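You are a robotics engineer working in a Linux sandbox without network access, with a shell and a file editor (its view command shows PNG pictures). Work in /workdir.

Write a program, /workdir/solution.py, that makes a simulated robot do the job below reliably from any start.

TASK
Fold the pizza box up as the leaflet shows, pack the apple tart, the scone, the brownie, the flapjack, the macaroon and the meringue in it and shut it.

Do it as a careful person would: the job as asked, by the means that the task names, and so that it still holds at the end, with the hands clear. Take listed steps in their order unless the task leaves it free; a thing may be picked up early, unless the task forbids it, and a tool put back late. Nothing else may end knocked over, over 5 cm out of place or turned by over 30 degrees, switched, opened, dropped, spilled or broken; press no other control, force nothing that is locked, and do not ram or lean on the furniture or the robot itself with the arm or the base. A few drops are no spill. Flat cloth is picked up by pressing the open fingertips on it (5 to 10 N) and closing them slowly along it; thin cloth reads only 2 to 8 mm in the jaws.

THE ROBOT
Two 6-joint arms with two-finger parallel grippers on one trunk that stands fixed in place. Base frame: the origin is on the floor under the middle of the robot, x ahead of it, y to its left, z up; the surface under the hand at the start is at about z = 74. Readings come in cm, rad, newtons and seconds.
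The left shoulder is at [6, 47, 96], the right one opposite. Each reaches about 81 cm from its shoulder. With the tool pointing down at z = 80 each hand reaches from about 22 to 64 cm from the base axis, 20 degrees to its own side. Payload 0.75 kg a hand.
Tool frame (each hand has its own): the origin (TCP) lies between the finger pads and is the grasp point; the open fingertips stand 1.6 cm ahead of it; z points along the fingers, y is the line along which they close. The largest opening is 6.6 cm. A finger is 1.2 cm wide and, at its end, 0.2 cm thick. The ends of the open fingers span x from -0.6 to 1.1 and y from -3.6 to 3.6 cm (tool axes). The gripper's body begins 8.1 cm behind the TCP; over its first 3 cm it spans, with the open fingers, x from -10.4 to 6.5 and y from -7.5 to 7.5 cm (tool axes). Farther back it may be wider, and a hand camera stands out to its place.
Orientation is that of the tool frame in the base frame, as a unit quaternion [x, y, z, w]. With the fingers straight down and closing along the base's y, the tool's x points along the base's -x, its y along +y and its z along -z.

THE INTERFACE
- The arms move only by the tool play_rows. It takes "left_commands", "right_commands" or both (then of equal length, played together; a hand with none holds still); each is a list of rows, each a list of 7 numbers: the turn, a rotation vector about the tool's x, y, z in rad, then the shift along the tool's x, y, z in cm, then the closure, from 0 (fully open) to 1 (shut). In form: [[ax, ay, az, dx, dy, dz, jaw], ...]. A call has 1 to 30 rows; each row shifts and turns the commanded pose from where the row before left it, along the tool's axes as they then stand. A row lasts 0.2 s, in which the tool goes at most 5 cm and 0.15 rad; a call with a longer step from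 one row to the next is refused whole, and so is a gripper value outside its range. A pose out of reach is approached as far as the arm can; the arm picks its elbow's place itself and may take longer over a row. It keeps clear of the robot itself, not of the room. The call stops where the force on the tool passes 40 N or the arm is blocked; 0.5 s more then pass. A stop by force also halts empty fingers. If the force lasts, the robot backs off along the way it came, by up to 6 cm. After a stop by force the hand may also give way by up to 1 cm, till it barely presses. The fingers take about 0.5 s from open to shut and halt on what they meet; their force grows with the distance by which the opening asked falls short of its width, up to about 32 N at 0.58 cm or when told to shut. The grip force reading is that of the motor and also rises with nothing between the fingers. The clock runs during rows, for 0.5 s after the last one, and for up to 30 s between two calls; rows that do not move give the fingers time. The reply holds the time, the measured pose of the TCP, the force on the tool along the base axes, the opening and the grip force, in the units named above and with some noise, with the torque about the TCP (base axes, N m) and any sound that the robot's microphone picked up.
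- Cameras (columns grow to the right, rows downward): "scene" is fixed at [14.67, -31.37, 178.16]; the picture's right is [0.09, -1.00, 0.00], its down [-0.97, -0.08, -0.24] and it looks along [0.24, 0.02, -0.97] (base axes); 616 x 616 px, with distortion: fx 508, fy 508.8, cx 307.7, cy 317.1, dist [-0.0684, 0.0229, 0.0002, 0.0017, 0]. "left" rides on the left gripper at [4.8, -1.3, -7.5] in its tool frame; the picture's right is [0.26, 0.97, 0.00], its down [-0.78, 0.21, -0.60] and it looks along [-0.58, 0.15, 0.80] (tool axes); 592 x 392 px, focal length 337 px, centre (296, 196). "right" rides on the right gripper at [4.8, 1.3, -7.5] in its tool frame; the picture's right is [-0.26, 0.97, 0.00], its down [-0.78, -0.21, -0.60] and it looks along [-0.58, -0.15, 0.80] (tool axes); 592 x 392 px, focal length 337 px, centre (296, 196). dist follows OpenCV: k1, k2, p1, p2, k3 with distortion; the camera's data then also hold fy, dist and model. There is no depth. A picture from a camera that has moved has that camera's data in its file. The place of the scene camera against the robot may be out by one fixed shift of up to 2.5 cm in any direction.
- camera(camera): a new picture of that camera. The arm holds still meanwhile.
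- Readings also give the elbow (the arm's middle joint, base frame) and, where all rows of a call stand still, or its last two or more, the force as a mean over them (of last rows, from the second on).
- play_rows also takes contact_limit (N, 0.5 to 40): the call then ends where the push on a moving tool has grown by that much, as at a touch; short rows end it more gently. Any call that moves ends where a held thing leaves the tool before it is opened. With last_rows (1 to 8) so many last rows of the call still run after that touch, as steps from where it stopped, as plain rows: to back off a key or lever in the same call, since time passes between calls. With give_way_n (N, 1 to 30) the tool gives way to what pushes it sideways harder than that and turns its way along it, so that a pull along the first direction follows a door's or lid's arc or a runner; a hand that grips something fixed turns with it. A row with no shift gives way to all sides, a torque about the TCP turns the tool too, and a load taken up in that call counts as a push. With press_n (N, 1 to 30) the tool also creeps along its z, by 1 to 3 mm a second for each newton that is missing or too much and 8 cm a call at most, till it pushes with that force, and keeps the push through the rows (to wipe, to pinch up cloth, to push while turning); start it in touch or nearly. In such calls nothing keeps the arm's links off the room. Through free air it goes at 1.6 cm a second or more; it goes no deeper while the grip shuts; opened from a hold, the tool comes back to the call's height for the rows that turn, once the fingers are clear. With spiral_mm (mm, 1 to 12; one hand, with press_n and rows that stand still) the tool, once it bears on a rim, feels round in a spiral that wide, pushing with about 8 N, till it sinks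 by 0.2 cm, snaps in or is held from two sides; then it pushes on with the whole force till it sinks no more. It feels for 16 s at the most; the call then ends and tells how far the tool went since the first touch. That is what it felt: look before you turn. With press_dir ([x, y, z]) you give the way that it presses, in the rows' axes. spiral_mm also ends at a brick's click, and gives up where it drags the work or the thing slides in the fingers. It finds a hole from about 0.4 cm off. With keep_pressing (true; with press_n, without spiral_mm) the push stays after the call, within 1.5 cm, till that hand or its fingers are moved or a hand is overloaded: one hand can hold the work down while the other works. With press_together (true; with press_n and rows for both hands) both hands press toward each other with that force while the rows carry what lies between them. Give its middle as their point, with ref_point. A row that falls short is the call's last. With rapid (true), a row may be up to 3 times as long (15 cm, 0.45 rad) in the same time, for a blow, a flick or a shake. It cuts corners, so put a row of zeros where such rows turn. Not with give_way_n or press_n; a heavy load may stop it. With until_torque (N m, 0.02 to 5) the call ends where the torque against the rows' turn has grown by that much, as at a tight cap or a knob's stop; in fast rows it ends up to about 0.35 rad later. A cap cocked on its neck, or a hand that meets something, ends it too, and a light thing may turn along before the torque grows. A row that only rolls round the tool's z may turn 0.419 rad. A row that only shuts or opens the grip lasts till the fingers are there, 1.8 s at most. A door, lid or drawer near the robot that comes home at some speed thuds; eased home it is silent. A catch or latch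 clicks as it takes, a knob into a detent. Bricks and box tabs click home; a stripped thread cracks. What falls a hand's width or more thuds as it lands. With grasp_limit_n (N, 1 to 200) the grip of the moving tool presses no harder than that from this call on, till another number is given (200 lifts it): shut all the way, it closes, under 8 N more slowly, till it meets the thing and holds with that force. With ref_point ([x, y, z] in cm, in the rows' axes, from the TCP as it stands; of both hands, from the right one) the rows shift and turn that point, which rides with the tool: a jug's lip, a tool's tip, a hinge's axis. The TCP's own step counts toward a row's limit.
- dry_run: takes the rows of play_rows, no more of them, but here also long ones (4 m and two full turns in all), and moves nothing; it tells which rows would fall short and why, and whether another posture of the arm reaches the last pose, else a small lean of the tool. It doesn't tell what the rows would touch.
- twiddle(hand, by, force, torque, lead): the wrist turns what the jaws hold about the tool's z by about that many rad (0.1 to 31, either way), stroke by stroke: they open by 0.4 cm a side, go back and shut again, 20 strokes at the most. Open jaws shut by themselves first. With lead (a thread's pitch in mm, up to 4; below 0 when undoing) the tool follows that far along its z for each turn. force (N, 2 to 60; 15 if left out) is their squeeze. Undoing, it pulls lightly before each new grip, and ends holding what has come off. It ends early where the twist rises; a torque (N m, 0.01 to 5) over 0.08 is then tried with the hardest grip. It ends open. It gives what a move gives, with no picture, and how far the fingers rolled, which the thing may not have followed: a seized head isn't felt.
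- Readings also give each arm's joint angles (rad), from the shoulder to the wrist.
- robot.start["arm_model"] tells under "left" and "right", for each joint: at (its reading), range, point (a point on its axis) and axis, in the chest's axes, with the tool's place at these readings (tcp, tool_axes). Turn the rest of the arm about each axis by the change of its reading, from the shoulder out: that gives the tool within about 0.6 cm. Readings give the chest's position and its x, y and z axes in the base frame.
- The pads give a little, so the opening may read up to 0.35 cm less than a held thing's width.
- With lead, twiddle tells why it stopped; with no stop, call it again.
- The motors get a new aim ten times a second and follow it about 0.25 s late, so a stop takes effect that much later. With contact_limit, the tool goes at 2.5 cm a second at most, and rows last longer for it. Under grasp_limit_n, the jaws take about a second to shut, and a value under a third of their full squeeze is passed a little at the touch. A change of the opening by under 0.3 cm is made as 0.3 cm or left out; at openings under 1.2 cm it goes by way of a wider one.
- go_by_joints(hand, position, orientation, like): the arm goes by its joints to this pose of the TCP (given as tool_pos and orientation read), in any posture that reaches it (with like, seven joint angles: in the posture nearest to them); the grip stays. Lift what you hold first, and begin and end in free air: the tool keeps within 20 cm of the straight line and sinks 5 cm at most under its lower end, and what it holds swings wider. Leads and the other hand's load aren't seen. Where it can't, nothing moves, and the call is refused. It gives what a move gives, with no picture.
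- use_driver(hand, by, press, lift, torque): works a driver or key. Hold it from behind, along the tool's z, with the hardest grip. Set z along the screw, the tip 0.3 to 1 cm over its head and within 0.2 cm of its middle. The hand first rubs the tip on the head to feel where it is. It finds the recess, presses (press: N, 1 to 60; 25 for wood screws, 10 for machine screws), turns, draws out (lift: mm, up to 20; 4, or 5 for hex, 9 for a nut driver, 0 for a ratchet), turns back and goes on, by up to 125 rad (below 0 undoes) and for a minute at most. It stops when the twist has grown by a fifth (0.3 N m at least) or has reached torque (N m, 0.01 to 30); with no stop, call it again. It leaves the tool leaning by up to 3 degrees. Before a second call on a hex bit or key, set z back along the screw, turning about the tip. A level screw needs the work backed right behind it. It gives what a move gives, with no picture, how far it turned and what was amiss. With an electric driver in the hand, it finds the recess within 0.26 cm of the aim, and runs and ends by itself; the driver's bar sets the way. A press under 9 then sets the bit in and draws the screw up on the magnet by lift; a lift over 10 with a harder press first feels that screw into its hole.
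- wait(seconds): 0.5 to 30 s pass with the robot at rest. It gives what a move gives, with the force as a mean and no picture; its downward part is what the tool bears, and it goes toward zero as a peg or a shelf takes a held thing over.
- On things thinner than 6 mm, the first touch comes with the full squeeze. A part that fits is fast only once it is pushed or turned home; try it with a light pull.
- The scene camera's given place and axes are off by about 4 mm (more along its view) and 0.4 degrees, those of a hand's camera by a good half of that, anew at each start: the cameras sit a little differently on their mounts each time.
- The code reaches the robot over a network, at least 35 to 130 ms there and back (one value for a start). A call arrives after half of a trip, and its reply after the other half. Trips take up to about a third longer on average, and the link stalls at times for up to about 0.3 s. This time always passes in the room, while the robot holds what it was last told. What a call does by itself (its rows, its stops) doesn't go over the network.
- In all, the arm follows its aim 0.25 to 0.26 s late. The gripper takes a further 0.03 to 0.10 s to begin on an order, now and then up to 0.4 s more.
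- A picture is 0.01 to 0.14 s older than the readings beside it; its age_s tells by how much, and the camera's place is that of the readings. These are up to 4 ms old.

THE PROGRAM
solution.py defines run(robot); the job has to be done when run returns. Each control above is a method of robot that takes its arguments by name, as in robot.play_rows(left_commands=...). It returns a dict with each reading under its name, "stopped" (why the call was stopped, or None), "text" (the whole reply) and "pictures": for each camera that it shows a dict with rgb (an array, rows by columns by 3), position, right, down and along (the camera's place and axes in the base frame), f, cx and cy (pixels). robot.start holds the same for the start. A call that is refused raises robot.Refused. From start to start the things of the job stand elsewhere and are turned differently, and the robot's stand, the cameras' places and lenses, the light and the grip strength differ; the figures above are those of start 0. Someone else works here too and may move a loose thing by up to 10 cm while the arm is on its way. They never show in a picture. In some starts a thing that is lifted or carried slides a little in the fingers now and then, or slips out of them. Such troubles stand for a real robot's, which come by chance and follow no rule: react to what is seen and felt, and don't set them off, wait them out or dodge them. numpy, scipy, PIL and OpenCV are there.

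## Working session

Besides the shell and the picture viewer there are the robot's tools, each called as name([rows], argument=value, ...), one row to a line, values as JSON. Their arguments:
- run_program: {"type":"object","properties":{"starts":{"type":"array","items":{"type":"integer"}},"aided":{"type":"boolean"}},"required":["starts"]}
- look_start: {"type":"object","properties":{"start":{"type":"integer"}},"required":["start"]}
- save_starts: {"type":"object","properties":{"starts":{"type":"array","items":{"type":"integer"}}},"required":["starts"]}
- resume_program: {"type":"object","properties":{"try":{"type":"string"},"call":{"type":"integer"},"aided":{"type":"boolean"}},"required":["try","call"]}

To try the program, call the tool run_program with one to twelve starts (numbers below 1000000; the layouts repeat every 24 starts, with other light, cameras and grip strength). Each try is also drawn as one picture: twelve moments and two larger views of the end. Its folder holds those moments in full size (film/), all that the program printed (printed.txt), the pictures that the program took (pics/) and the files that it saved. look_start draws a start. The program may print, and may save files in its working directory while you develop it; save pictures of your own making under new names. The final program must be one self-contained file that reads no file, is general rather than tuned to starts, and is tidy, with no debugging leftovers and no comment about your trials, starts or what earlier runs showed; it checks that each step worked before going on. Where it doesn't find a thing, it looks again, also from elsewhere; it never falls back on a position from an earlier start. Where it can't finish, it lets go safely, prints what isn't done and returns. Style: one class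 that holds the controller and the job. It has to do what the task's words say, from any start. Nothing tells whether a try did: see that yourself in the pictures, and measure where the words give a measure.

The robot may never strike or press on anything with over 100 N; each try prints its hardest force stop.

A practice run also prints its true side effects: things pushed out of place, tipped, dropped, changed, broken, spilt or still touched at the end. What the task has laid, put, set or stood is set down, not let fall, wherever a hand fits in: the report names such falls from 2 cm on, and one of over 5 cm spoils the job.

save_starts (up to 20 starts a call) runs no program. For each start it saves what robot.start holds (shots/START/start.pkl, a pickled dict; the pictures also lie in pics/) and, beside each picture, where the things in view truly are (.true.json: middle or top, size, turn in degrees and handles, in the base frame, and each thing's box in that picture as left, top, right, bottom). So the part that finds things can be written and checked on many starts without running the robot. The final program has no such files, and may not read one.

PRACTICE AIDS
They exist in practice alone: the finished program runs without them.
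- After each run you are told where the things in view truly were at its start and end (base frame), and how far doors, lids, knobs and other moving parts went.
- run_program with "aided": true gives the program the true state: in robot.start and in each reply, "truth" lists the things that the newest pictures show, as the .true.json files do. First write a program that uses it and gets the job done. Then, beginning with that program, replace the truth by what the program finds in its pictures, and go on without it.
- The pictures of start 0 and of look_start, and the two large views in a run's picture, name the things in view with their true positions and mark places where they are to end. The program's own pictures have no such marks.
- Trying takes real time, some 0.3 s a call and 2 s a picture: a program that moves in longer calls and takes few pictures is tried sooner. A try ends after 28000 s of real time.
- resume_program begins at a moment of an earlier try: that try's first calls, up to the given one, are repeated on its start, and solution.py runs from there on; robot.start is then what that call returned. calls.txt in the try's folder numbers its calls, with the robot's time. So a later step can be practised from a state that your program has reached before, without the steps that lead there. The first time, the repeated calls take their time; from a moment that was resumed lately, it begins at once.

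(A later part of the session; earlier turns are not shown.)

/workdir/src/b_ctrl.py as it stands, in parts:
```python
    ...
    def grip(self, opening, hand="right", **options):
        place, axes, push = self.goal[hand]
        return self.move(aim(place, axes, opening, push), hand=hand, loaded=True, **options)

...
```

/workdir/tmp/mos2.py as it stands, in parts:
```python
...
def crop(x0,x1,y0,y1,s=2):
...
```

```bash
cd /workdir; for n in 53 57; do echo "=== $n"; awk '/mark crease_front/{f=1} f' runs/091_start$n/log.txt | sed -E 's/ M\[[^]]*\]//; s/ (Lbe|Rbe|Rs|Ls)=-?[0-9]+//g; s/lever //' | cut -c1-170 | awk '/-- roll_in/{n++} n==1' | head -42; done
```

```text
=== 53
-- roll_in t=820
538 on: op 4.76/0 F[1 1 2] [-0.2 -0.4 6.7][-0.1 -4.6 4.6] box 38.2,-47.6,184.1 Rfe=86 Fw=52 Wt=27 Iw=69 Lfe=86
539 (1.3, 6.1, 4.6, 27, 0): op 4.76/0 F[3 2 1] [-0.2 1.4 6. ][-0.1 -2.9 3.8] box 38.1,-47.6,184.1 Rfe=87 Fw=65 Wt=31 Iw=78 Lfe=86
540 (2.6, 5.75, 4.3, 27, 0): op 4.46/0 F[3 2 0] [-0.2 2.5 5.7][-0.2 -1.5 3.7] box 38.1,-47.7,184.3 Rfe=88 Fw=70 Wt=32 Iw=79 Lfe=86
541 (3.8, 5.3, 4.1, 25, 1): op 4.21/2 F[4 2 2] [-0.2 2.8 5.4][-0.2 -1.1 3.6] box 38.2,-48.4,184.4 Rfe=88 Fw=75 Wt=32 Iw=81 Lfe=92
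542 (4.8, 4.7, 3.9, 22, 2): op 3.76/4 F[1 0 -1] [-0.2 2.8 4.6][-0.2 -0.7 3.2] box 38.3,-49.5,184.6 Rfe=89 Fw=78 Wt=34 Iw=90 Lfe=89
543 (5.2, 4.2, 3.8, 19, 2): op 3.69/1 F[3 3 -1] [-0.3 2.9 4.1][-0.2 -0.6 3. ] box 38.3,-49.7,184.7 Rfe=89 Fw=81 Wt=36 Iw=92 Lfe=89
544 (5.5, 3.7, 3.6, 16, 2): op 3.45/2 F[1 1 -2] [-0.2 2.9 3.6][-0.2 -0.4 2.7] box 38.3,-50.1,184.6 Rfe=89 Fw=83 Wt=37 Iw=96 Lfe=89
545 (5.7, 2.9, 3.3, 12, 2): op 3.18/1 F[2 2 1] [-0.2 2.8 2.9][-0.3 -0.3 2.3] box 38.3,-50.2,184.7 Rfe=89 Fw=86 Wt=40 Iw=102 Lfe=89
546 (5.6, 2.1, 2.9, 6, 2): op 2.77/2 F[3 0 1] [-0.2 2.6 2.2][-0.2 -0.2 1.9] box 38.3,-50.4,184.7 Rfe=90 Fw=88 Wt=42 Iw=110 Lfe=89
547 (4.9, 2.0, 2.2, -2, 0): op 2.07/3 F[3 0 -3] [-0.2 1.9 1.9][-0.2 -0.2 2. ] box 38.3,-50.6,184.7 Rfe=90 Fw=89 Wt=44 Iw=118 Lfe=90
548 (4.3, 2.0, 1.8, -8, 0): op 1.74/3 F[1 0 -1] [-0.2 1.5 1.9][-0.2 -0.2 2.2] box 38.3,-50.5,184.7 Rfe=90 Fw=90 Wt=44 Iw=124 Lfe=90
549 pinch: op 1.11/19 F[1 1 0] [-0.2 0.9 2. ][-0.2 -0.2 2.2] box 38.2,-50.6,184.7 Rfe=90 Fw=91 Wt=52 Iw=124 Lfe=90
550 rocked: op 0.80/33 F[-1 0 0] [-0.2 0.7 2. ][-0.2 -0.1 2. ] box 38.0,-50.7,184.3 Rfe=90 Fw=91 Wt=58 Iw=122 Lfe=90
551 slide 17: op 0.82/18 F[6 1 18] [-0.2 0.8 1.9][-0.2 -0.1 1.9] box 38.0,-50.7,184.4 Rfe=90 Fw=90 Wt=60 Iw=120 Lfe=90
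552 slide 13: op 0.85/14 F[4 1 17] [-0.2 0.8 1.7][-0.2 -0.1 1.7] box 38.0,-50.7,184.4 Rfe=90 Fw=90 Wt=60 Iw=119 Lfe=90
553 slide 10: op 0.88/11 F[6 1 13] [0. 0.8 1.2][0. -0.1 1.2] box 38.0,-50.7,184.4 Rfe=90 Fw=90 Wt=60 Iw=119 Lfe=90
554 slide 8: op 0.89/7 F[4 1 10] [0.3 0.8 0.6][0.3 -0.1 0.7] box 37.9,-50.7,184.4 Rfe=90 Fw=90 Wt=60 Iw=119 Lfe=90
555 open: op 6.60/0 F[-1 0 1] [0.5 4.1 0.4][0.5 -2.5 0.5] box 37.7,-50.3,184.7 Rfe=87 Fw=56 Wt=33 Iw=71 Lfe=86
556 off: op 6.60/0 F[0 0 -2] [0.3 3.7 6.5][0.3 -2.9 6.5] box 37.9,-50.7,184.6 Rfe=87 Fw=52 Wt=33 Iw=71 Lfe=86
-- find_box t=850
561 LOOK27 q 0.75 err [-0.08  3.  ] 0.1 Fw=91/52 Iw=95/71
   CHEAT front wall 91 -> 52
   CHEAT inner wall 95 -> 56
   CHEAT pose
-- slide_box right side 42 -44 180 t=860
563 astride: op 2.38/0 F[1 -1 2] [-1.3 4. 2.7][1.1 4. 2.7] box 37.9,-50.7,184.6 Rfe=87 Fw=52 Wt=33 Iw=71
564 gripped: op 0.19/33 F[1 0 3] [-0.2 4. 2.7][-0.1 4. 2.7] box 37.8,-50.7,184.4 Rfe=88 Fw=52 Wt=33 Iw=71
565 carried: op 0.18/33 F[3 -1 -2] [-0.2 4. 2.7][-0. 4. 2.7] box 42.1,-44.1,179.9 Rfe=88 Fw=52 Wt=33 Iw=70
569 LOOK28 q 0.89 err [0.14 0.22] -0.0/92
572 LOOK29 q 0.92 err [ 0.11 -0.27] 0.1 Fw=48/52 Iw=54/70
=== 57
-- roll_in t=872
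580 on: op 4.76/0 F[1 1 3] [0.1 -1. 7. ][0.1 -5.3 4.9] box 42.4,-44.3,179.7 Rfe=87 Wt=42 Fw=47 Iw=48 Lfe=86
581 (1.3, 6.1, 4.6, 27, 0): op 4.76/0 F[4 4 -1] [-0. 0.6 6.3][0. -3.6 4.1] box 42.4,-44.3,179.7 Rfe=88 Wt=48 Fw=56 Iw=56 Lfe=86
582 (2.6, 5.75, 4.3, 27, 0): op 4.47/0 F[4 3 -1] [-0.1 1.7 5.9][-0.1 -2.2 3.8] box 42.4,-44.5,179.7 Rfe=88 Wt=51 Fw=61 Iw=60 Lfe=87
583 (3.8, 5.3, 4.1, 25, 1): op 4.19/0 F[4 3 -2] [-0. 1.8 5.5][-0. -2. 3.7] box 42.4,-45.6,180.0 Rfe=88 Wt=53 Fw=64 Iw=62 Lfe=87
584 (4.8, 4.7, 3.9, 22, 2): op 3.91/1 F[3 4 1] [-0. 2.4 4.8][-0. -1.2 3.3] box 42.4,-45.9,180.0 Rfe=89 Wt=54 Fw=72 Iw=66 Lfe=94
585 (5.2, 4.2, 3.8, 19, 2): op 3.89/1 F[1 4 7] [-0.1 2.5 4.7][-0.1 -1.2 3.4] box 42.4,-45.9,180.0 Rfe=89 Wt=52 Fw=73 Iw=69 Lfe=94
586 (5.5, 3.7, 3.6, 16, 2): op 3.71/4 F[0 4 10] [-0.1 2.6 4.5][-0.1 -1. 3.5] box 42.4,-45.9,180.0 Rfe=89 Wt=44 Fw=75 Iw=80 Lfe=95
587 relieve: op 3.68/3 F[1 0 -3] [-0.1 2.6 5. ][-0.1 -1. 3.9] box 42.3,-45.9,180.3 z74.3 t1 Rfe=89 Wt=46 Fw=75 Iw=77 Lfe=94
588 (5.5, 3.7, 3.6, 16, 2): op 3.61/0 F[-2 3 18] [-0.1 2.4 4.5][-0.1 -1.1 3.5] box 42.4,-46.1,180.0 Rfe=89 Wt=42 Fw=76 Iw=82 Lfe=89
589 relieve: op 3.65/2 F[2 0 -2] [-0.1 2.7 4.6][-0.1 -0.8 3.6] box 42.3,-45.8,180.6 z74.3 t1 Rfe=89 Wt=49 Fw=78 Iw=76 Lfe=89
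590 (5.5, 3.7, 3.6, 16, 2): op 3.65/2 F[-1 1 6] [-0.1 2.9 4. ][-0.1 -0.6 3. ] box 42.3,-46.0,180.3 Rfe=89 Wt=48 Fw=80 Iw=80 Lfe=89
  [591] STOP row 2: the held thing left the tool; the commanded pose is now the mea
592 (5.7, 2.9, 3.3, 12, 2): op 3.21/0 F[2 2 3] [-0.1 2.8 3.1][-0.2 -0.3 2.4] box 42.4,-46.4,180.5 Rfe=89 Wt=58 Fw=85 Iw=82 Lfe=90
593 (5.6, 2.1, 2.9, 6, 2): op 2.86/1 F[2 2 1] [-0.2 2.6 2.6][-0.2 -0.3 2.4] box 42.6,-46.7,180.2 Rfe=89 Wt=62 Fw=86 Iw=85 Lfe=90
594 (4.9, 2.0, 2.2, -2, 0): op 2.11/2 F[4 1 -2] [-0.3 1.8 2.5][-0.2 -0.3 2.6] box 42.6,-46.9,179.7 Rfe=90 Wt=68 Fw=88 Iw=91 Lfe=90
595 (4.3, 2.0, 1.8, -8, 0): op 1.79/3 F[3 -1 -2] [-0.2 1.5 2.6][-0.2 -0.3 2.8] box 42.6,-46.7,179.9 z74.3 t1 Rfe=90 Wt=72 Fw=89 Iw=95 Lfe=90
596 pinch: op 0.95/21 F[4 1 0] [-0.3 0.8 2.7][-0.3 -0.2 2.8] box 42.7,-46.9,180.0 z74.3 t1 Rfe=90 Wt=69 Fw=90 Iw=111 Lfe=90
597 rocked: op 0.81/25 F[-2 -1 -1] [-0.3 0.7 2.9][-0.3 -0.1 2.9] box 42.5,-47.0,179.9 z74.4 t0 Rfe=90 Wt=62 Fw=90 Iw=117 Lfe=90
598 slide 17: op 0.81/25 F[6 1 16] [-0.2 0.8 2.5][-0.2 -0. 2.5] box 42.2,-47.1,180.2 Rfe=90 Wt=63 Fw=90 Iw=117 Lfe=90
599 slide 13: op 0.81/26 F[4 1 24] [-0.2 0.8 2.5][-0.3 -0. 2.5] box 42.2,-47.1,180.2 Rfe=90 Wt=64 Fw=90 Iw=116 Lfe=90
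600 slide 10: op 0.83/26 F[2 0 25] [-0.2 0.8 2.5][-0.3 -0.1 2.5] box 42.2,-47.1,180.2 Rfe=90 Wt=65 Fw=90 Iw=115 Lfe=90
601 slide 8: op 0.90/9 F[4 2 18] [0.1 0.8 1.5][0.1 -0.1 1.5] box 42.1,-47.2,180.0 Rfe=90 Wt=70 Fw=90 Iw=110 Lfe=90
602 slide 6: op 0.91/7 F[5 2 9] [0.4 0.8 0.7][0.4 -0.1 0.7] box 41.9,-47.3,180.2 Rfe=90 Wt=70 Fw=90 Iw=110 Lfe=90
603 open: op 6.59/0 F[-2 0 1] [0.7 4. 0.3][0.7 -2.6 0.2] box 41.8,-47.0,180.3 Rfe=88 Wt=46 Fw=55 Iw=68 Lfe=89
604 off: op 6.59/0 F[0 -2 -3] [0.7 3.7 5.8][0.6 -2.8 5.7] box 41.7,-47.3,180.5 Rfe=87 Wt=46 Fw=52 Iw=68 Lfe=88
-- find_box t=909
609 LOOK32 q 0.91 err [ 0.12 -0.23] -0.4 Fw=49/52 Iw=67/68
```

```bash
cd /workdir; ls runs/091_start58 runs/091_start58/film; python3 -c "
from PIL import Image
import glob
for f in sorted(glob.glob('runs/091_start58/film/*'))[:3]: print(f, Image.open(f).size)"
```

```text
runs/091_start58:
calls.txt
film
film.png
log.txt
looks.pkl
mark_crease_front.pkl
mark_fold_box.pkl
mark_fold_ears_back.pkl
mark_fold_ears_front.pkl
mark_fold_sides.pkl
mark_lock_front.pkl
mark_pack.pkl
mark_shut_box.pkl
mark_take_bearings.pkl
pics
printed.txt
solution.py

runs/091_start58/film:
00_0s.png
01_49s.png
02_126s.png
03_201s.png
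04_310s.png
05_605s.png
06_747s.png
07_1016s.png
08_1252s.png
09_1517s.png
10_1862s.png
11_1954s.png
runs/091_start58/film/00_0s.png (640, 400)
runs/091_start58/film/01_49s.png (640, 400)
runs/091_start58/film/02_126s.png (640, 400)
```

View /workdir/runs/091_start58/film.png

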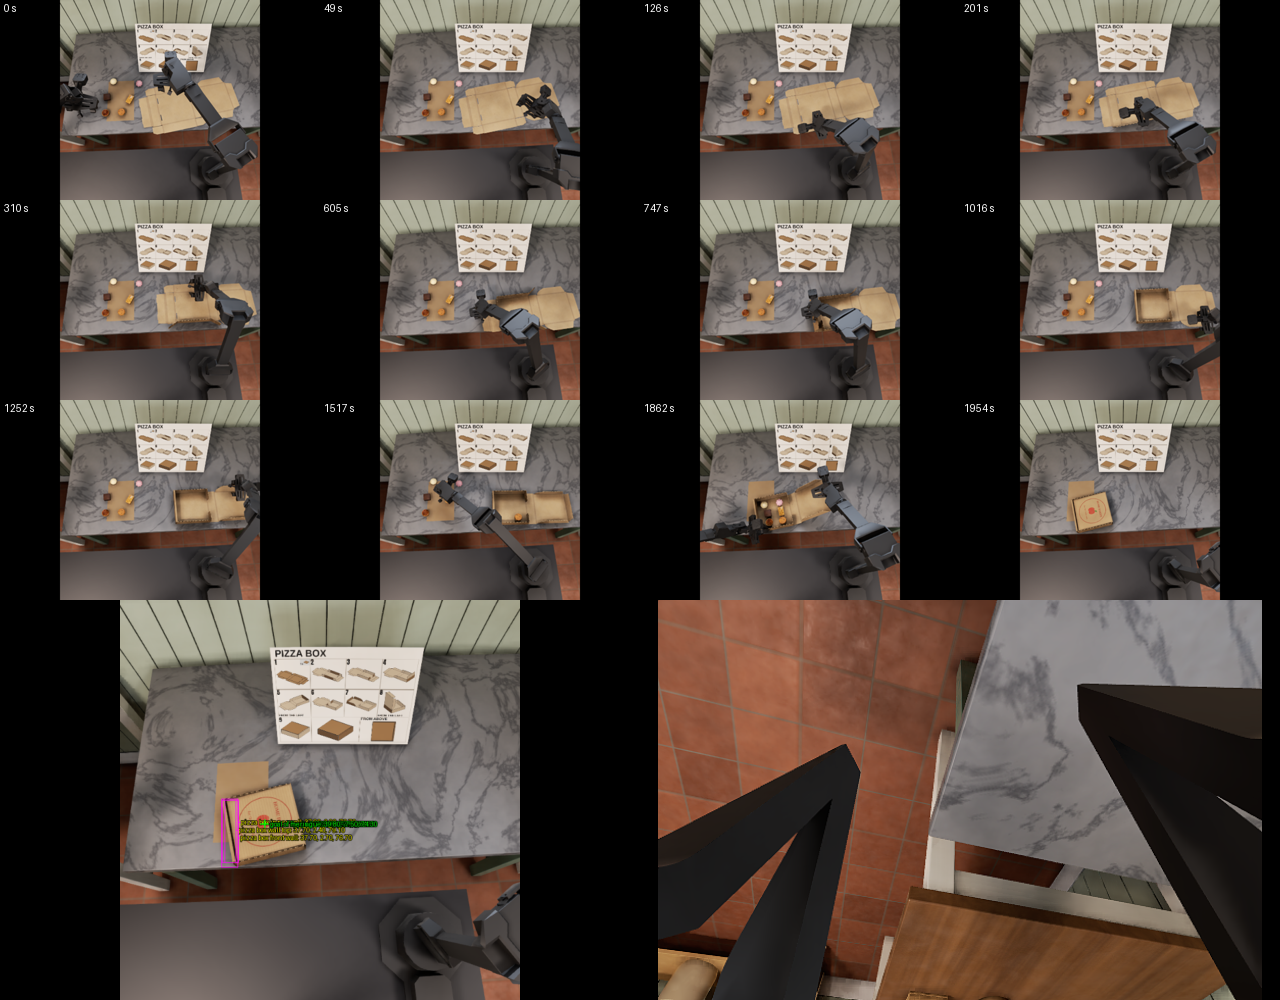

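```bash
cd /workdir; find / -iname "*aloha*" -o -iname "*vx300*" 2>/dev/null | grep -v ^/proc | head -3; python3 -c "
from PIL import Image
import glob
ims=[]
fs=[('start0/pics/000_scene.png',None)]
im=Image.open('start0/pics/000_scene.png'); print(im.size)
a=Image.open('runs/091_start58/film/00_0s.png').crop((120,110,260,250)).resize((560,560),Image.LANCZOS)
b=Image.open('runs/091_start58/film/02_126s.png').crop((250,190,390,330)).resize((560,560),Image.LANCZOS)
c=Image.open('runs/091_start58/film/10_1862s.png').crop((130,170,290,330)).resize((560,560),Image.LANCZOS)
d=Image.open('runs/091_start58/film/03_201s.png').crop((290,160,430,300)).resize((560,560),Image.LANCZOS)
o=Image.new('RGB',(1120,1120))
for i,x in enumerate((a,b,c,d)): o.paste(x.point(lambda v:min(255,int(255*(v/255)**0.55))),((i%2)*560,(i//2)*560))
o.save('tmp/grip.png')"
```

```text
(616, 616)
```

View /workdir/tmp/grip.png

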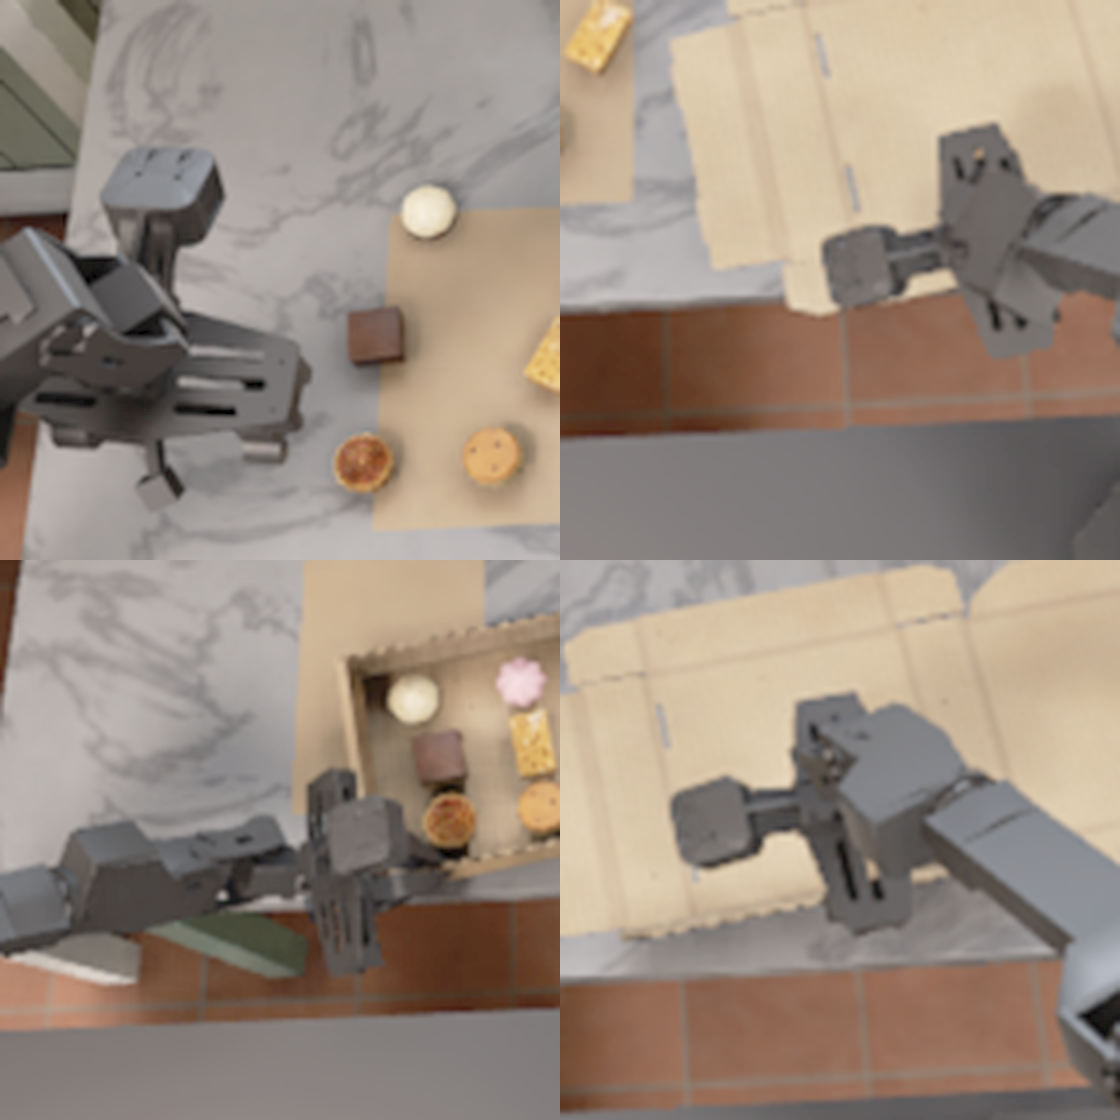

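```bash
cd /workdir; ls; wc -l src/*.py; cat build.py; cat src/a_head.py
```

```text
build.py
dev
pics
runs
shots
solution.py
src
start0
tmp
  335 src/a_head.py
  156 src/b_ctrl.py
  275 src/c_see.py
  431 src/d_fold.py
  138 src/dev.py
  219 src/e_pack.py
  155 src/f_lid.py
    4 src/run.py
 1713 total
"""build.py experiment.py [run_dir mark]"""
import sys,glob,base64,pickle
src=''.join(open(f).read() for f in sorted(glob.glob('/workdir/src/[a-z]_*.py')))
if sys.argv[1]=='final':
    src+=open('/workdir/src/run.py').read()
else:
    st=None
    if len(sys.argv)>2:
        raw=open(glob.glob(f'/workdir/runs/{sys.argv[2]}*/mark_{sys.argv[3]}.pkl')[0],'rb').read(); st=base64.b64encode(raw).decode()
        print('resume call',pickle.loads(raw)[0])
    src+=open('/workdir/src/dev.py').read()+f'STATE={st!r}\n'+open(sys.argv[1]).read()
open('/workdir/solution.py','w').write(src); compile(src,'solution.py','exec')
"""Folds a pizza box from its flat blank, packs six pastries in it and shuts it."""
import itertools
import math
from typing import NamedTuple

import cv2
import numpy as np
from scipy import ndimage, optimize
from scipy.spatial.transform import Rotation

TABLE = 74.0
CARD = 0.3
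WALL_TOP = 0.67
OPEN = 6.6              # widest opening of the jaws
TIP = 1.6               # the fingertips stand this far ahead of the TCP
HANDS = ("left", "right")
X, Y, UP = np.eye(3)
NEAR = (0 * X, 2.5 * X, -2.5 * X, 2.5 * Y, -2.5 * Y)
WORK_PLACE = 42, -44, 180       # where the box is folded (x, y, yaw): all its creases are in the right arm's reach
LID_PLACE = 40, -9, 190         # where it is shut: both arms reach it
CELLS = [(x, y) for y in (4.4, -3.4) for x in (5.5, 0, -5.5)]       # the pastries' places in the box
# The way of the fingertip that rolls the inner wall in: how far it is past the front wall's crease and over the table,
# the opening, the hand's lean and the push.
ROLL_IN = ((1.3, 6.1, 4.6, 27, 0), (2.6, 5.75, 4.3, 27, 0), (3.8, 5.3, 4.1, 25, 1), (4.8, 4.7, 3.9, 22, 2),
           (5.2, 4.2, 3.8, 19, 2), (5.5, 3.7, 3.6, 16, 2), (5.7, 2.9, 3.3, 12, 2), (5.6, 2.1, 2.9, 6, 2),
           (4.9, 2.0, 2.2, -2, 0), (4.3, 2.0, 1.8, -8, 0))
DOWN = np.diag([-1.0, 1.0, -1.0])

UPPER_ARM, FOREARM, HAND, ELBOW_OFFSET = 30.594, 30.0, 19.97, 0.1974
JOINT_RANGE = np.array([[-3.054, 3.054], [-1.815, 1.222], [0.035, 3.107],
                        [-3.054, 3.054], [-1.833, 2.199], [-3.054, 3.054]])
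JOINT_LAG = np.array([1.5, 11.0, 7.0, 3.0, 3.0, 3.5]) * 1e-3    # rad by which friction holds each joint back
JOINT_GIVE = np.array([11.0, 3.2, 5.2, 12.0, 5.5, 15.0]) * 1e-3  # rad by which each yields to 1 N m
FLANGE = np.array([[0.0, 0, 1], [0, 1, 0], [-1, 0, 0]])
# How far an arm may be from its model: the joints' zeros, the shoulder's place and tilt, the camera's place and turn.
ARM_DOUBT = np.array([0.02] * 3 + [0.06] * 3 + [0.7, 0.7, 0.3] + [0.006] * 2 + [0.15] * 3 + [0.004] * 3)


def vec(*values):
    return np.array(values, float)


def unit(v):
    return v / np.linalg.norm(v)


def sind(degrees):
    return math.sin(math.radians(degrees))


def cosd(degrees):
    return math.cos(math.radians(degrees))


def spin(rotation_vector):
    return cv2.Rodrigues(np.asarray(rotation_vector, float))[0]


def turn(axis, degrees):
    return spin(axis * math.radians(degrees))


def rotvec(matrix):
    return Rotation.from_matrix(matrix).as_rotvec()


def wrap(degrees, period=360):
    return (degrees + period / 2) % period - period / 2


def heading(v):
    return math.degrees(math.atan2(v[1], v[0]))


def mirror(hand):
    return 1 if hand == "right" else -1


def shoulder(hand):
    return vec(6, -47 * mirror(hand), 96)


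def forward_kinematics(q, hand):
    m, pitch = mirror(hand), q[1] + q[2] - math.pi / 2
    waist = spin(UP * m * q[0])
    wrist = shoulder(hand) + waist @ vec(UPPER_ARM * math.sin(q[1] + ELBOW_OFFSET) + FOREARM * math.cos(pitch), 0,
                                         UPPER_ARM * math.cos(q[1] + ELBOW_OFFSET) - FOREARM * math.sin(pitch))
    axes = waist @ spin(Y * pitch) @ spin(X * m * q[3]) @ spin(Y * q[4]) @ spin(X * m * q[5]) @ FLANGE
    return wrist + HAND * axes[:, 2], axes


def inverse_kinematics(place, axes, hand, near=None):
    """Joint angles for a tool pose, nearest to `near`; None where the wrist is out of reach."""
    m, wrist = mirror(hand), place - HAND * axes[:, 2] - shoulder(hand)
    waist, radius, span = math.atan2(wrist[1], wrist[0]), math.hypot(*wrist[:2]), np.linalg.norm(wrist)
    if not 2 < span < UPPER_ARM + FOREARM - 1e-3:
        return None
    lean = math.atan2(radius, wrist[2]) - math.acos((UPPER_ARM ** 2 + span ** 2 - FOREARM ** 2) / (2 * UPPER_ARM * span))
    pitch = math.atan2(UPPER_ARM * math.cos(lean) - wrist[2], radius - UPPER_ARM * math.sin(lean))
    rest = (spin(UP * waist) @ spin(Y * pitch)).T @ axes @ FLANGE.T
    q = vec(m * waist, lean - ELBOW_OFFSET, pitch - lean + ELBOW_OFFSET + math.pi / 2,
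            m * math.atan2(rest[1, 0], -rest[2, 0]), math.acos(np.clip(rest[0, 0], -1, 1)),
            m * math.atan2(rest[0, 1], rest[0, 2]))
    if near is None:
        return q
    postures = [q, q * vec(1, 1, 1, 1, -1, 1) + vec(0, 0, 0, math.pi, 0, math.pi)]
    for posture in postures:
        posture[[3, 5]] += 2 * math.pi * np.round((near - posture)[[3, 5]] / (2 * math.pi))
    return min(postures, key=lambda posture: np.abs(posture - near).sum())


def true_pose(q, hand, errors):
    """Where the tool is at these joint readings on an arm with these errors."""
    (place, axes), tilt = forward_kinematics(q + errors[:6], hand), spin(vec(*errors[9:11], 0))
    return shoulder(hand) + errors[6:9] + tilt @ (place - shoulder(hand)), tilt @ axes


def joint_margin(q):
    return -1.0 if q is None else float(np.minimum(q - JOINT_RANGE[:, 0], JOINT_RANGE[:, 1] - q).min())


def gravity_sag(q):
    """How far the shoulder and the elbow come to rest below their command."""
    pitch = q[1] + q[2] - math.pi / 2
    from_elbow = FOREARM * math.cos(pitch) + 10 * math.cos(pitch + q[4])
    return vec(0, 4.5e-4 * (UPPER_ARM * math.sin(q[1] + ELBOW_OFFSET) + from_elbow), 2e-4 * from_elbow, 0, 0, 0)


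def joint_strain(q, hand, push):
    """How far the joints yield when the fingertips push with this force (N)."""
    def work(angles):
        place, axes = forward_kinematics(angles, hand)
        return (place + TIP * axes[:, 2]) @ push / 100

    if not push.any():
        return np.zeros(6)
    return JOINT_GIVE * vec(*((work(q + 1e-4 * one) - work(q)) / 1e-4 for one in np.eye(6)))


PARKED = {"left": (vec(32, 35, 100), DOWN), "right": (vec(24, -76, 104), turn(UP, -60) @ DOWN)}


def aim(place, axes, opening=None, push=0.0):
    """A waypoint: the pose of the TCP, the opening (None keeps it) and the fingertips' push (a number: downward)."""
    return place, axes, opening, -UP * push if np.isscalar(push) else push


class Panel(NamedTuple):
    """A part of the flat blank, in the box's frame: x to its right side, y toward the lid."""
    parent: str
    crease: tuple       # a point on the crease by which it hangs on its parent
    out: float          # the heading from that crease across the panel
    outline: tuple

    @property
    def width(self):
        return float(((np.array(self.outline) - self.crease) @ vec(cosd(self.out), sind(self.out))).max())


def across(parent, *half):
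    """A panel that spans the blank's middle line, from the right half of its outline."""
    return Panel(parent, (0, half[0][1]), math.copysign(90, half[-1][1] - half[0][1]),
                 (*half, *((-x, y) for x, y in half[::-1])))


def pair(name, parent, crease, out, *outline):
    """A panel of the right half and its mirror image."""
    return {f"{side} {name}": Panel(parent.format(side), (sign * crease[0], crease[1]), 90 + sign * (out - 90),
                                    tuple((sign * x, y) for x, y in outline)) for side, sign in (("right", 1), ("left", -1))}


PANELS = {
    "base": across(None, (9.65, -10.17), (9.65, 10.16)),
    **pair("side", "base", (9.65, 0), 0, (9.65, -9.82), (14.65, -9.82), (14.65, 9.82), (9.65, 9.82)),
    **pair("front ear", "{} side", (9.65, -9.82), -90, (9.95, -9.82), (14.5, -9.82), (14.5, -13.9), (13.4, -15.85), (9.95, -15.85)),
    **pair("back ear", "{} side", (9.65, 9.82), 90, (9.95, 9.82), (14.5, 9.82), (14.5, 13.65), (13.4, 15.6), (9.95, 15.6)),
    "front wall": across("base", (9.8, -10.17), (9.8, -15.17)),
    "wall top": across("front wall", (9.4, -15.17), (9.4, -15.84)),
    "inner wall": across("wall top", (9.35, -15.84), (9.2, -20.7)),
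    **pair("tab", "inner wall", (5.3, -20.7), -90, (3.6, -20.7), (7.1, -20.7), (6.9, -21.0), (3.8, -21.0)),
    "back wall": across("base", (9.7, 10.16), (9.7, 15.23)),
    "lid": across("back wall", (9.24, 15.23), (9.24, 34.6)),
    **pair("wing", "lid", (9.24, 26.5), 0,
           (9.24, 15.7), (10.1, 16.0), (11.15, 16.8), (12.35, 18.3), (13.4, 20.35), (13.4, 32.2), (9.24, 33.8)),
    "flap": across("lid", (8.7, 34.6), (7.6, 38.68)),
}
SIDES, FRONT = ("right side", "left side"), ("front wall", "wall top", "inner wall")


def panel_frames(angles):
    """For each panel the turn and the shift that take it from the flat blank to its folded place."""
    frames = {"base": (np.eye(3), np.zeros(3))}
    for name, (parent, crease, out, _) in list(PANELS.items())[1:]:
        hinge, fold = vec(*crease, CARD / 2), turn(vec(sind(out), -cosd(out), 0), angles[name])
        axes, shift = frames[parent]
        frames[name] = axes @ fold, shift + axes @ (hinge - fold @ hinge)
    return frames


def hanging_on(creases):
    """For each panel, whether it moves with one of these creases."""
    moves = {None: False}
    for name, panel in PANELS.items():
        moves[name] = name in creases or moves[panel.parent]
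    return np.array([moves[name] for name in PANELS])


def panel_edges(outline):
    """The start, the end and the outward normal of each edge of an outline."""
    corners = np.array([(*corner, 0) for corner in outline], float)
    ends = np.roll(corners, -1, axis=0)
    normals = np.cross(ends - corners, UP) / np.linalg.norm(ends - corners, axis=1, keepdims=True)
    return corners, ends, normals * np.sign(np.sum(normals * (corners - corners.mean(0)), axis=1, keepdims=True))


def rim_points(spacing=0.5):
    """Points along the edges of all panels: the panel's number, the place and the outward normal of each."""
    points = [(number, start + (end - start) * part, normal) for number, panel in enumerate(PANELS.values())
              for start, end, normal in zip(*panel_edges(panel.outline))
              for count in [math.ceil(np.linalg.norm(end - start) / spacing)] for part in (np.arange(count) + 0.5) / count]
    return tuple(np.array(column) for column in zip(*points))


EDGES = {name: panel_edges(panel.outline) for name, panel in PANELS.items()}
RIM_PANEL, RIM_PLACE, RIM_NORMAL = rim_points()


def pinhole(picture):
    """The picture without its lens's distortion, as the logarithm of each colour."""
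    f, centre = picture["f"], vec(picture["cx"], picture["cy"])
    rgb = np.ascontiguousarray(picture["rgb"], np.float32)
    if "dist" in picture:
        lens, plain = (np.array([[f, 0, centre[0]], [0, fy, centre[1]], [0, 0, 1]]) for fy in (picture["fy"], f))
        rgb = cv2.undistort(rgb, lens, np.array(picture["dist"], float), None, plain)
    axes = Rotation.from_matrix(np.column_stack([picture[name] for name in ("right", "down", "along")])).as_matrix()
    return View(np.log(cv2.GaussianBlur(rgb, (0, 0), 0.8) + 6), np.array(picture["position"], float), axes, f, centre)


class View(NamedTuple):
    colours: np.ndarray
    place: np.ndarray
    axes: np.ndarray
    f: float
    centre: np.ndarray

    def pixels(self, points):
        local = (points - self.place) @ self.axes
        return self.centre + self.f * local[..., :2] / np.maximum(local[..., 2:], 0.5)

    def rays(self, pixels):
        rays = np.concatenate([(pixels - self.centre) / self.f, np.ones_like(pixels[..., :1])], axis=-1) @ self.axes.T
        return rays / np.linalg.norm(rays, axis=-1, keepdims=True)

    def seen_from(self, axes, origin):
        """The same view with the camera's place given in another frame."""
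        return self._replace(place=(self.place - origin) @ axes, axes=axes.T @ self.axes)


class Fit(NamedTuple):
    """The box as one picture shows it, and the edge points that were found: on the box, in the picture, and their normals."""
    pose: tuple
    angles: dict
    quality: float
    points: np.ndarray
    pixels: np.ndarray
    normals: np.ndarray


def sample(image, pixels):
    pixels = pixels.astype(np.float32)
    return cv2.remap(image, pixels[..., 0], pixels[..., 1], cv2.INTER_LINEAR, borderValue=[math.nan] * 4)


class Kind(NamedTuple):
    """A pastry's shape and its colour: the logarithms of its brightness, red / green and green / blue against the table's."""
    round: bool
    length: float
    width: float
    rim_height: float
    colour: tuple


KINDS = {
    "apple tart": Kind(True, 4.3, 4.3, 1.6, (-0.6, 0.66, 0.54)),
    "scone": Kind(True, 4.3, 4.3, 1.8, (0.05, 0.33, 0.6)),
    "brownie": Kind(False, 4.0, 4.0, 2.0, (-0.6, 0.4, 0.2)),
    "flapjack": Kind(False, 5.2, 3.0, 1.8, (0.15, 0.2, 0.66)),
    "macaroon": Kind(True, 4.3, 4.3, 1.0, (0.45, 0.03, 0.14)),
    "meringue": Kind(True, 4.3, 4.3, 1.0, (0.35, 0.15, 0.0)),
}


class Pastry(NamedTuple):
    kind: Kind
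    spot: np.ndarray
    yaw: float = 0.0
    score: float = 0.0

    def rim(self):
        """Points round the pastry, from its middle, each with the heading of its outward normal."""
        _, length, width = self.kind[:3]
        if self.kind.round:
            return [(turn(UP, out) @ X * width / 2, out) for out in range(0, 360, 15)]
        return [(turn(UP, self.yaw + out) @ vec(deep / 2, wide * part, 0), self.yaw + out) for part in np.linspace(-0.38, 0.38, 6)
                for out, deep, wide in ((0, length, width), (90, width, length), (180, length, width), (270, width, length))]

    def distance(self, point):
        """How far a point lies from the pastry's rim, seen from above."""
        local = np.abs(turn(UP, -self.yaw) @ (point - self.spot))[:2]
        if self.kind.round:
            return float(np.linalg.norm(local)) - self.kind.width / 2
        return float(np.linalg.norm(np.maximum(local - (self.kind.length / 2, self.kind.width / 2), 0)))


class Grasp(NamedTuple):
    cost: float
    hand: str
    jaw: float          # the heading along which the jaws close
    tilt: float
    width: float


class Unfinished(Exception):
    """A step of the job could not be done."""


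class PizzaBoxJob:

    def __init__(self, robot):
        self.robot = robot
        self.clicks = 0
        self.centre, self.yaw, self.angles = vec(45, -30, TABLE), 0.0, dict.fromkeys(PANELS, 0.0)
        self.scene_pose = {}                    # the scene camera's place and axes, once they are measured
        self.loose, self.packed = {}, {}        # the pastries on the table, and the places of those in the box
        self.start_arms()
```

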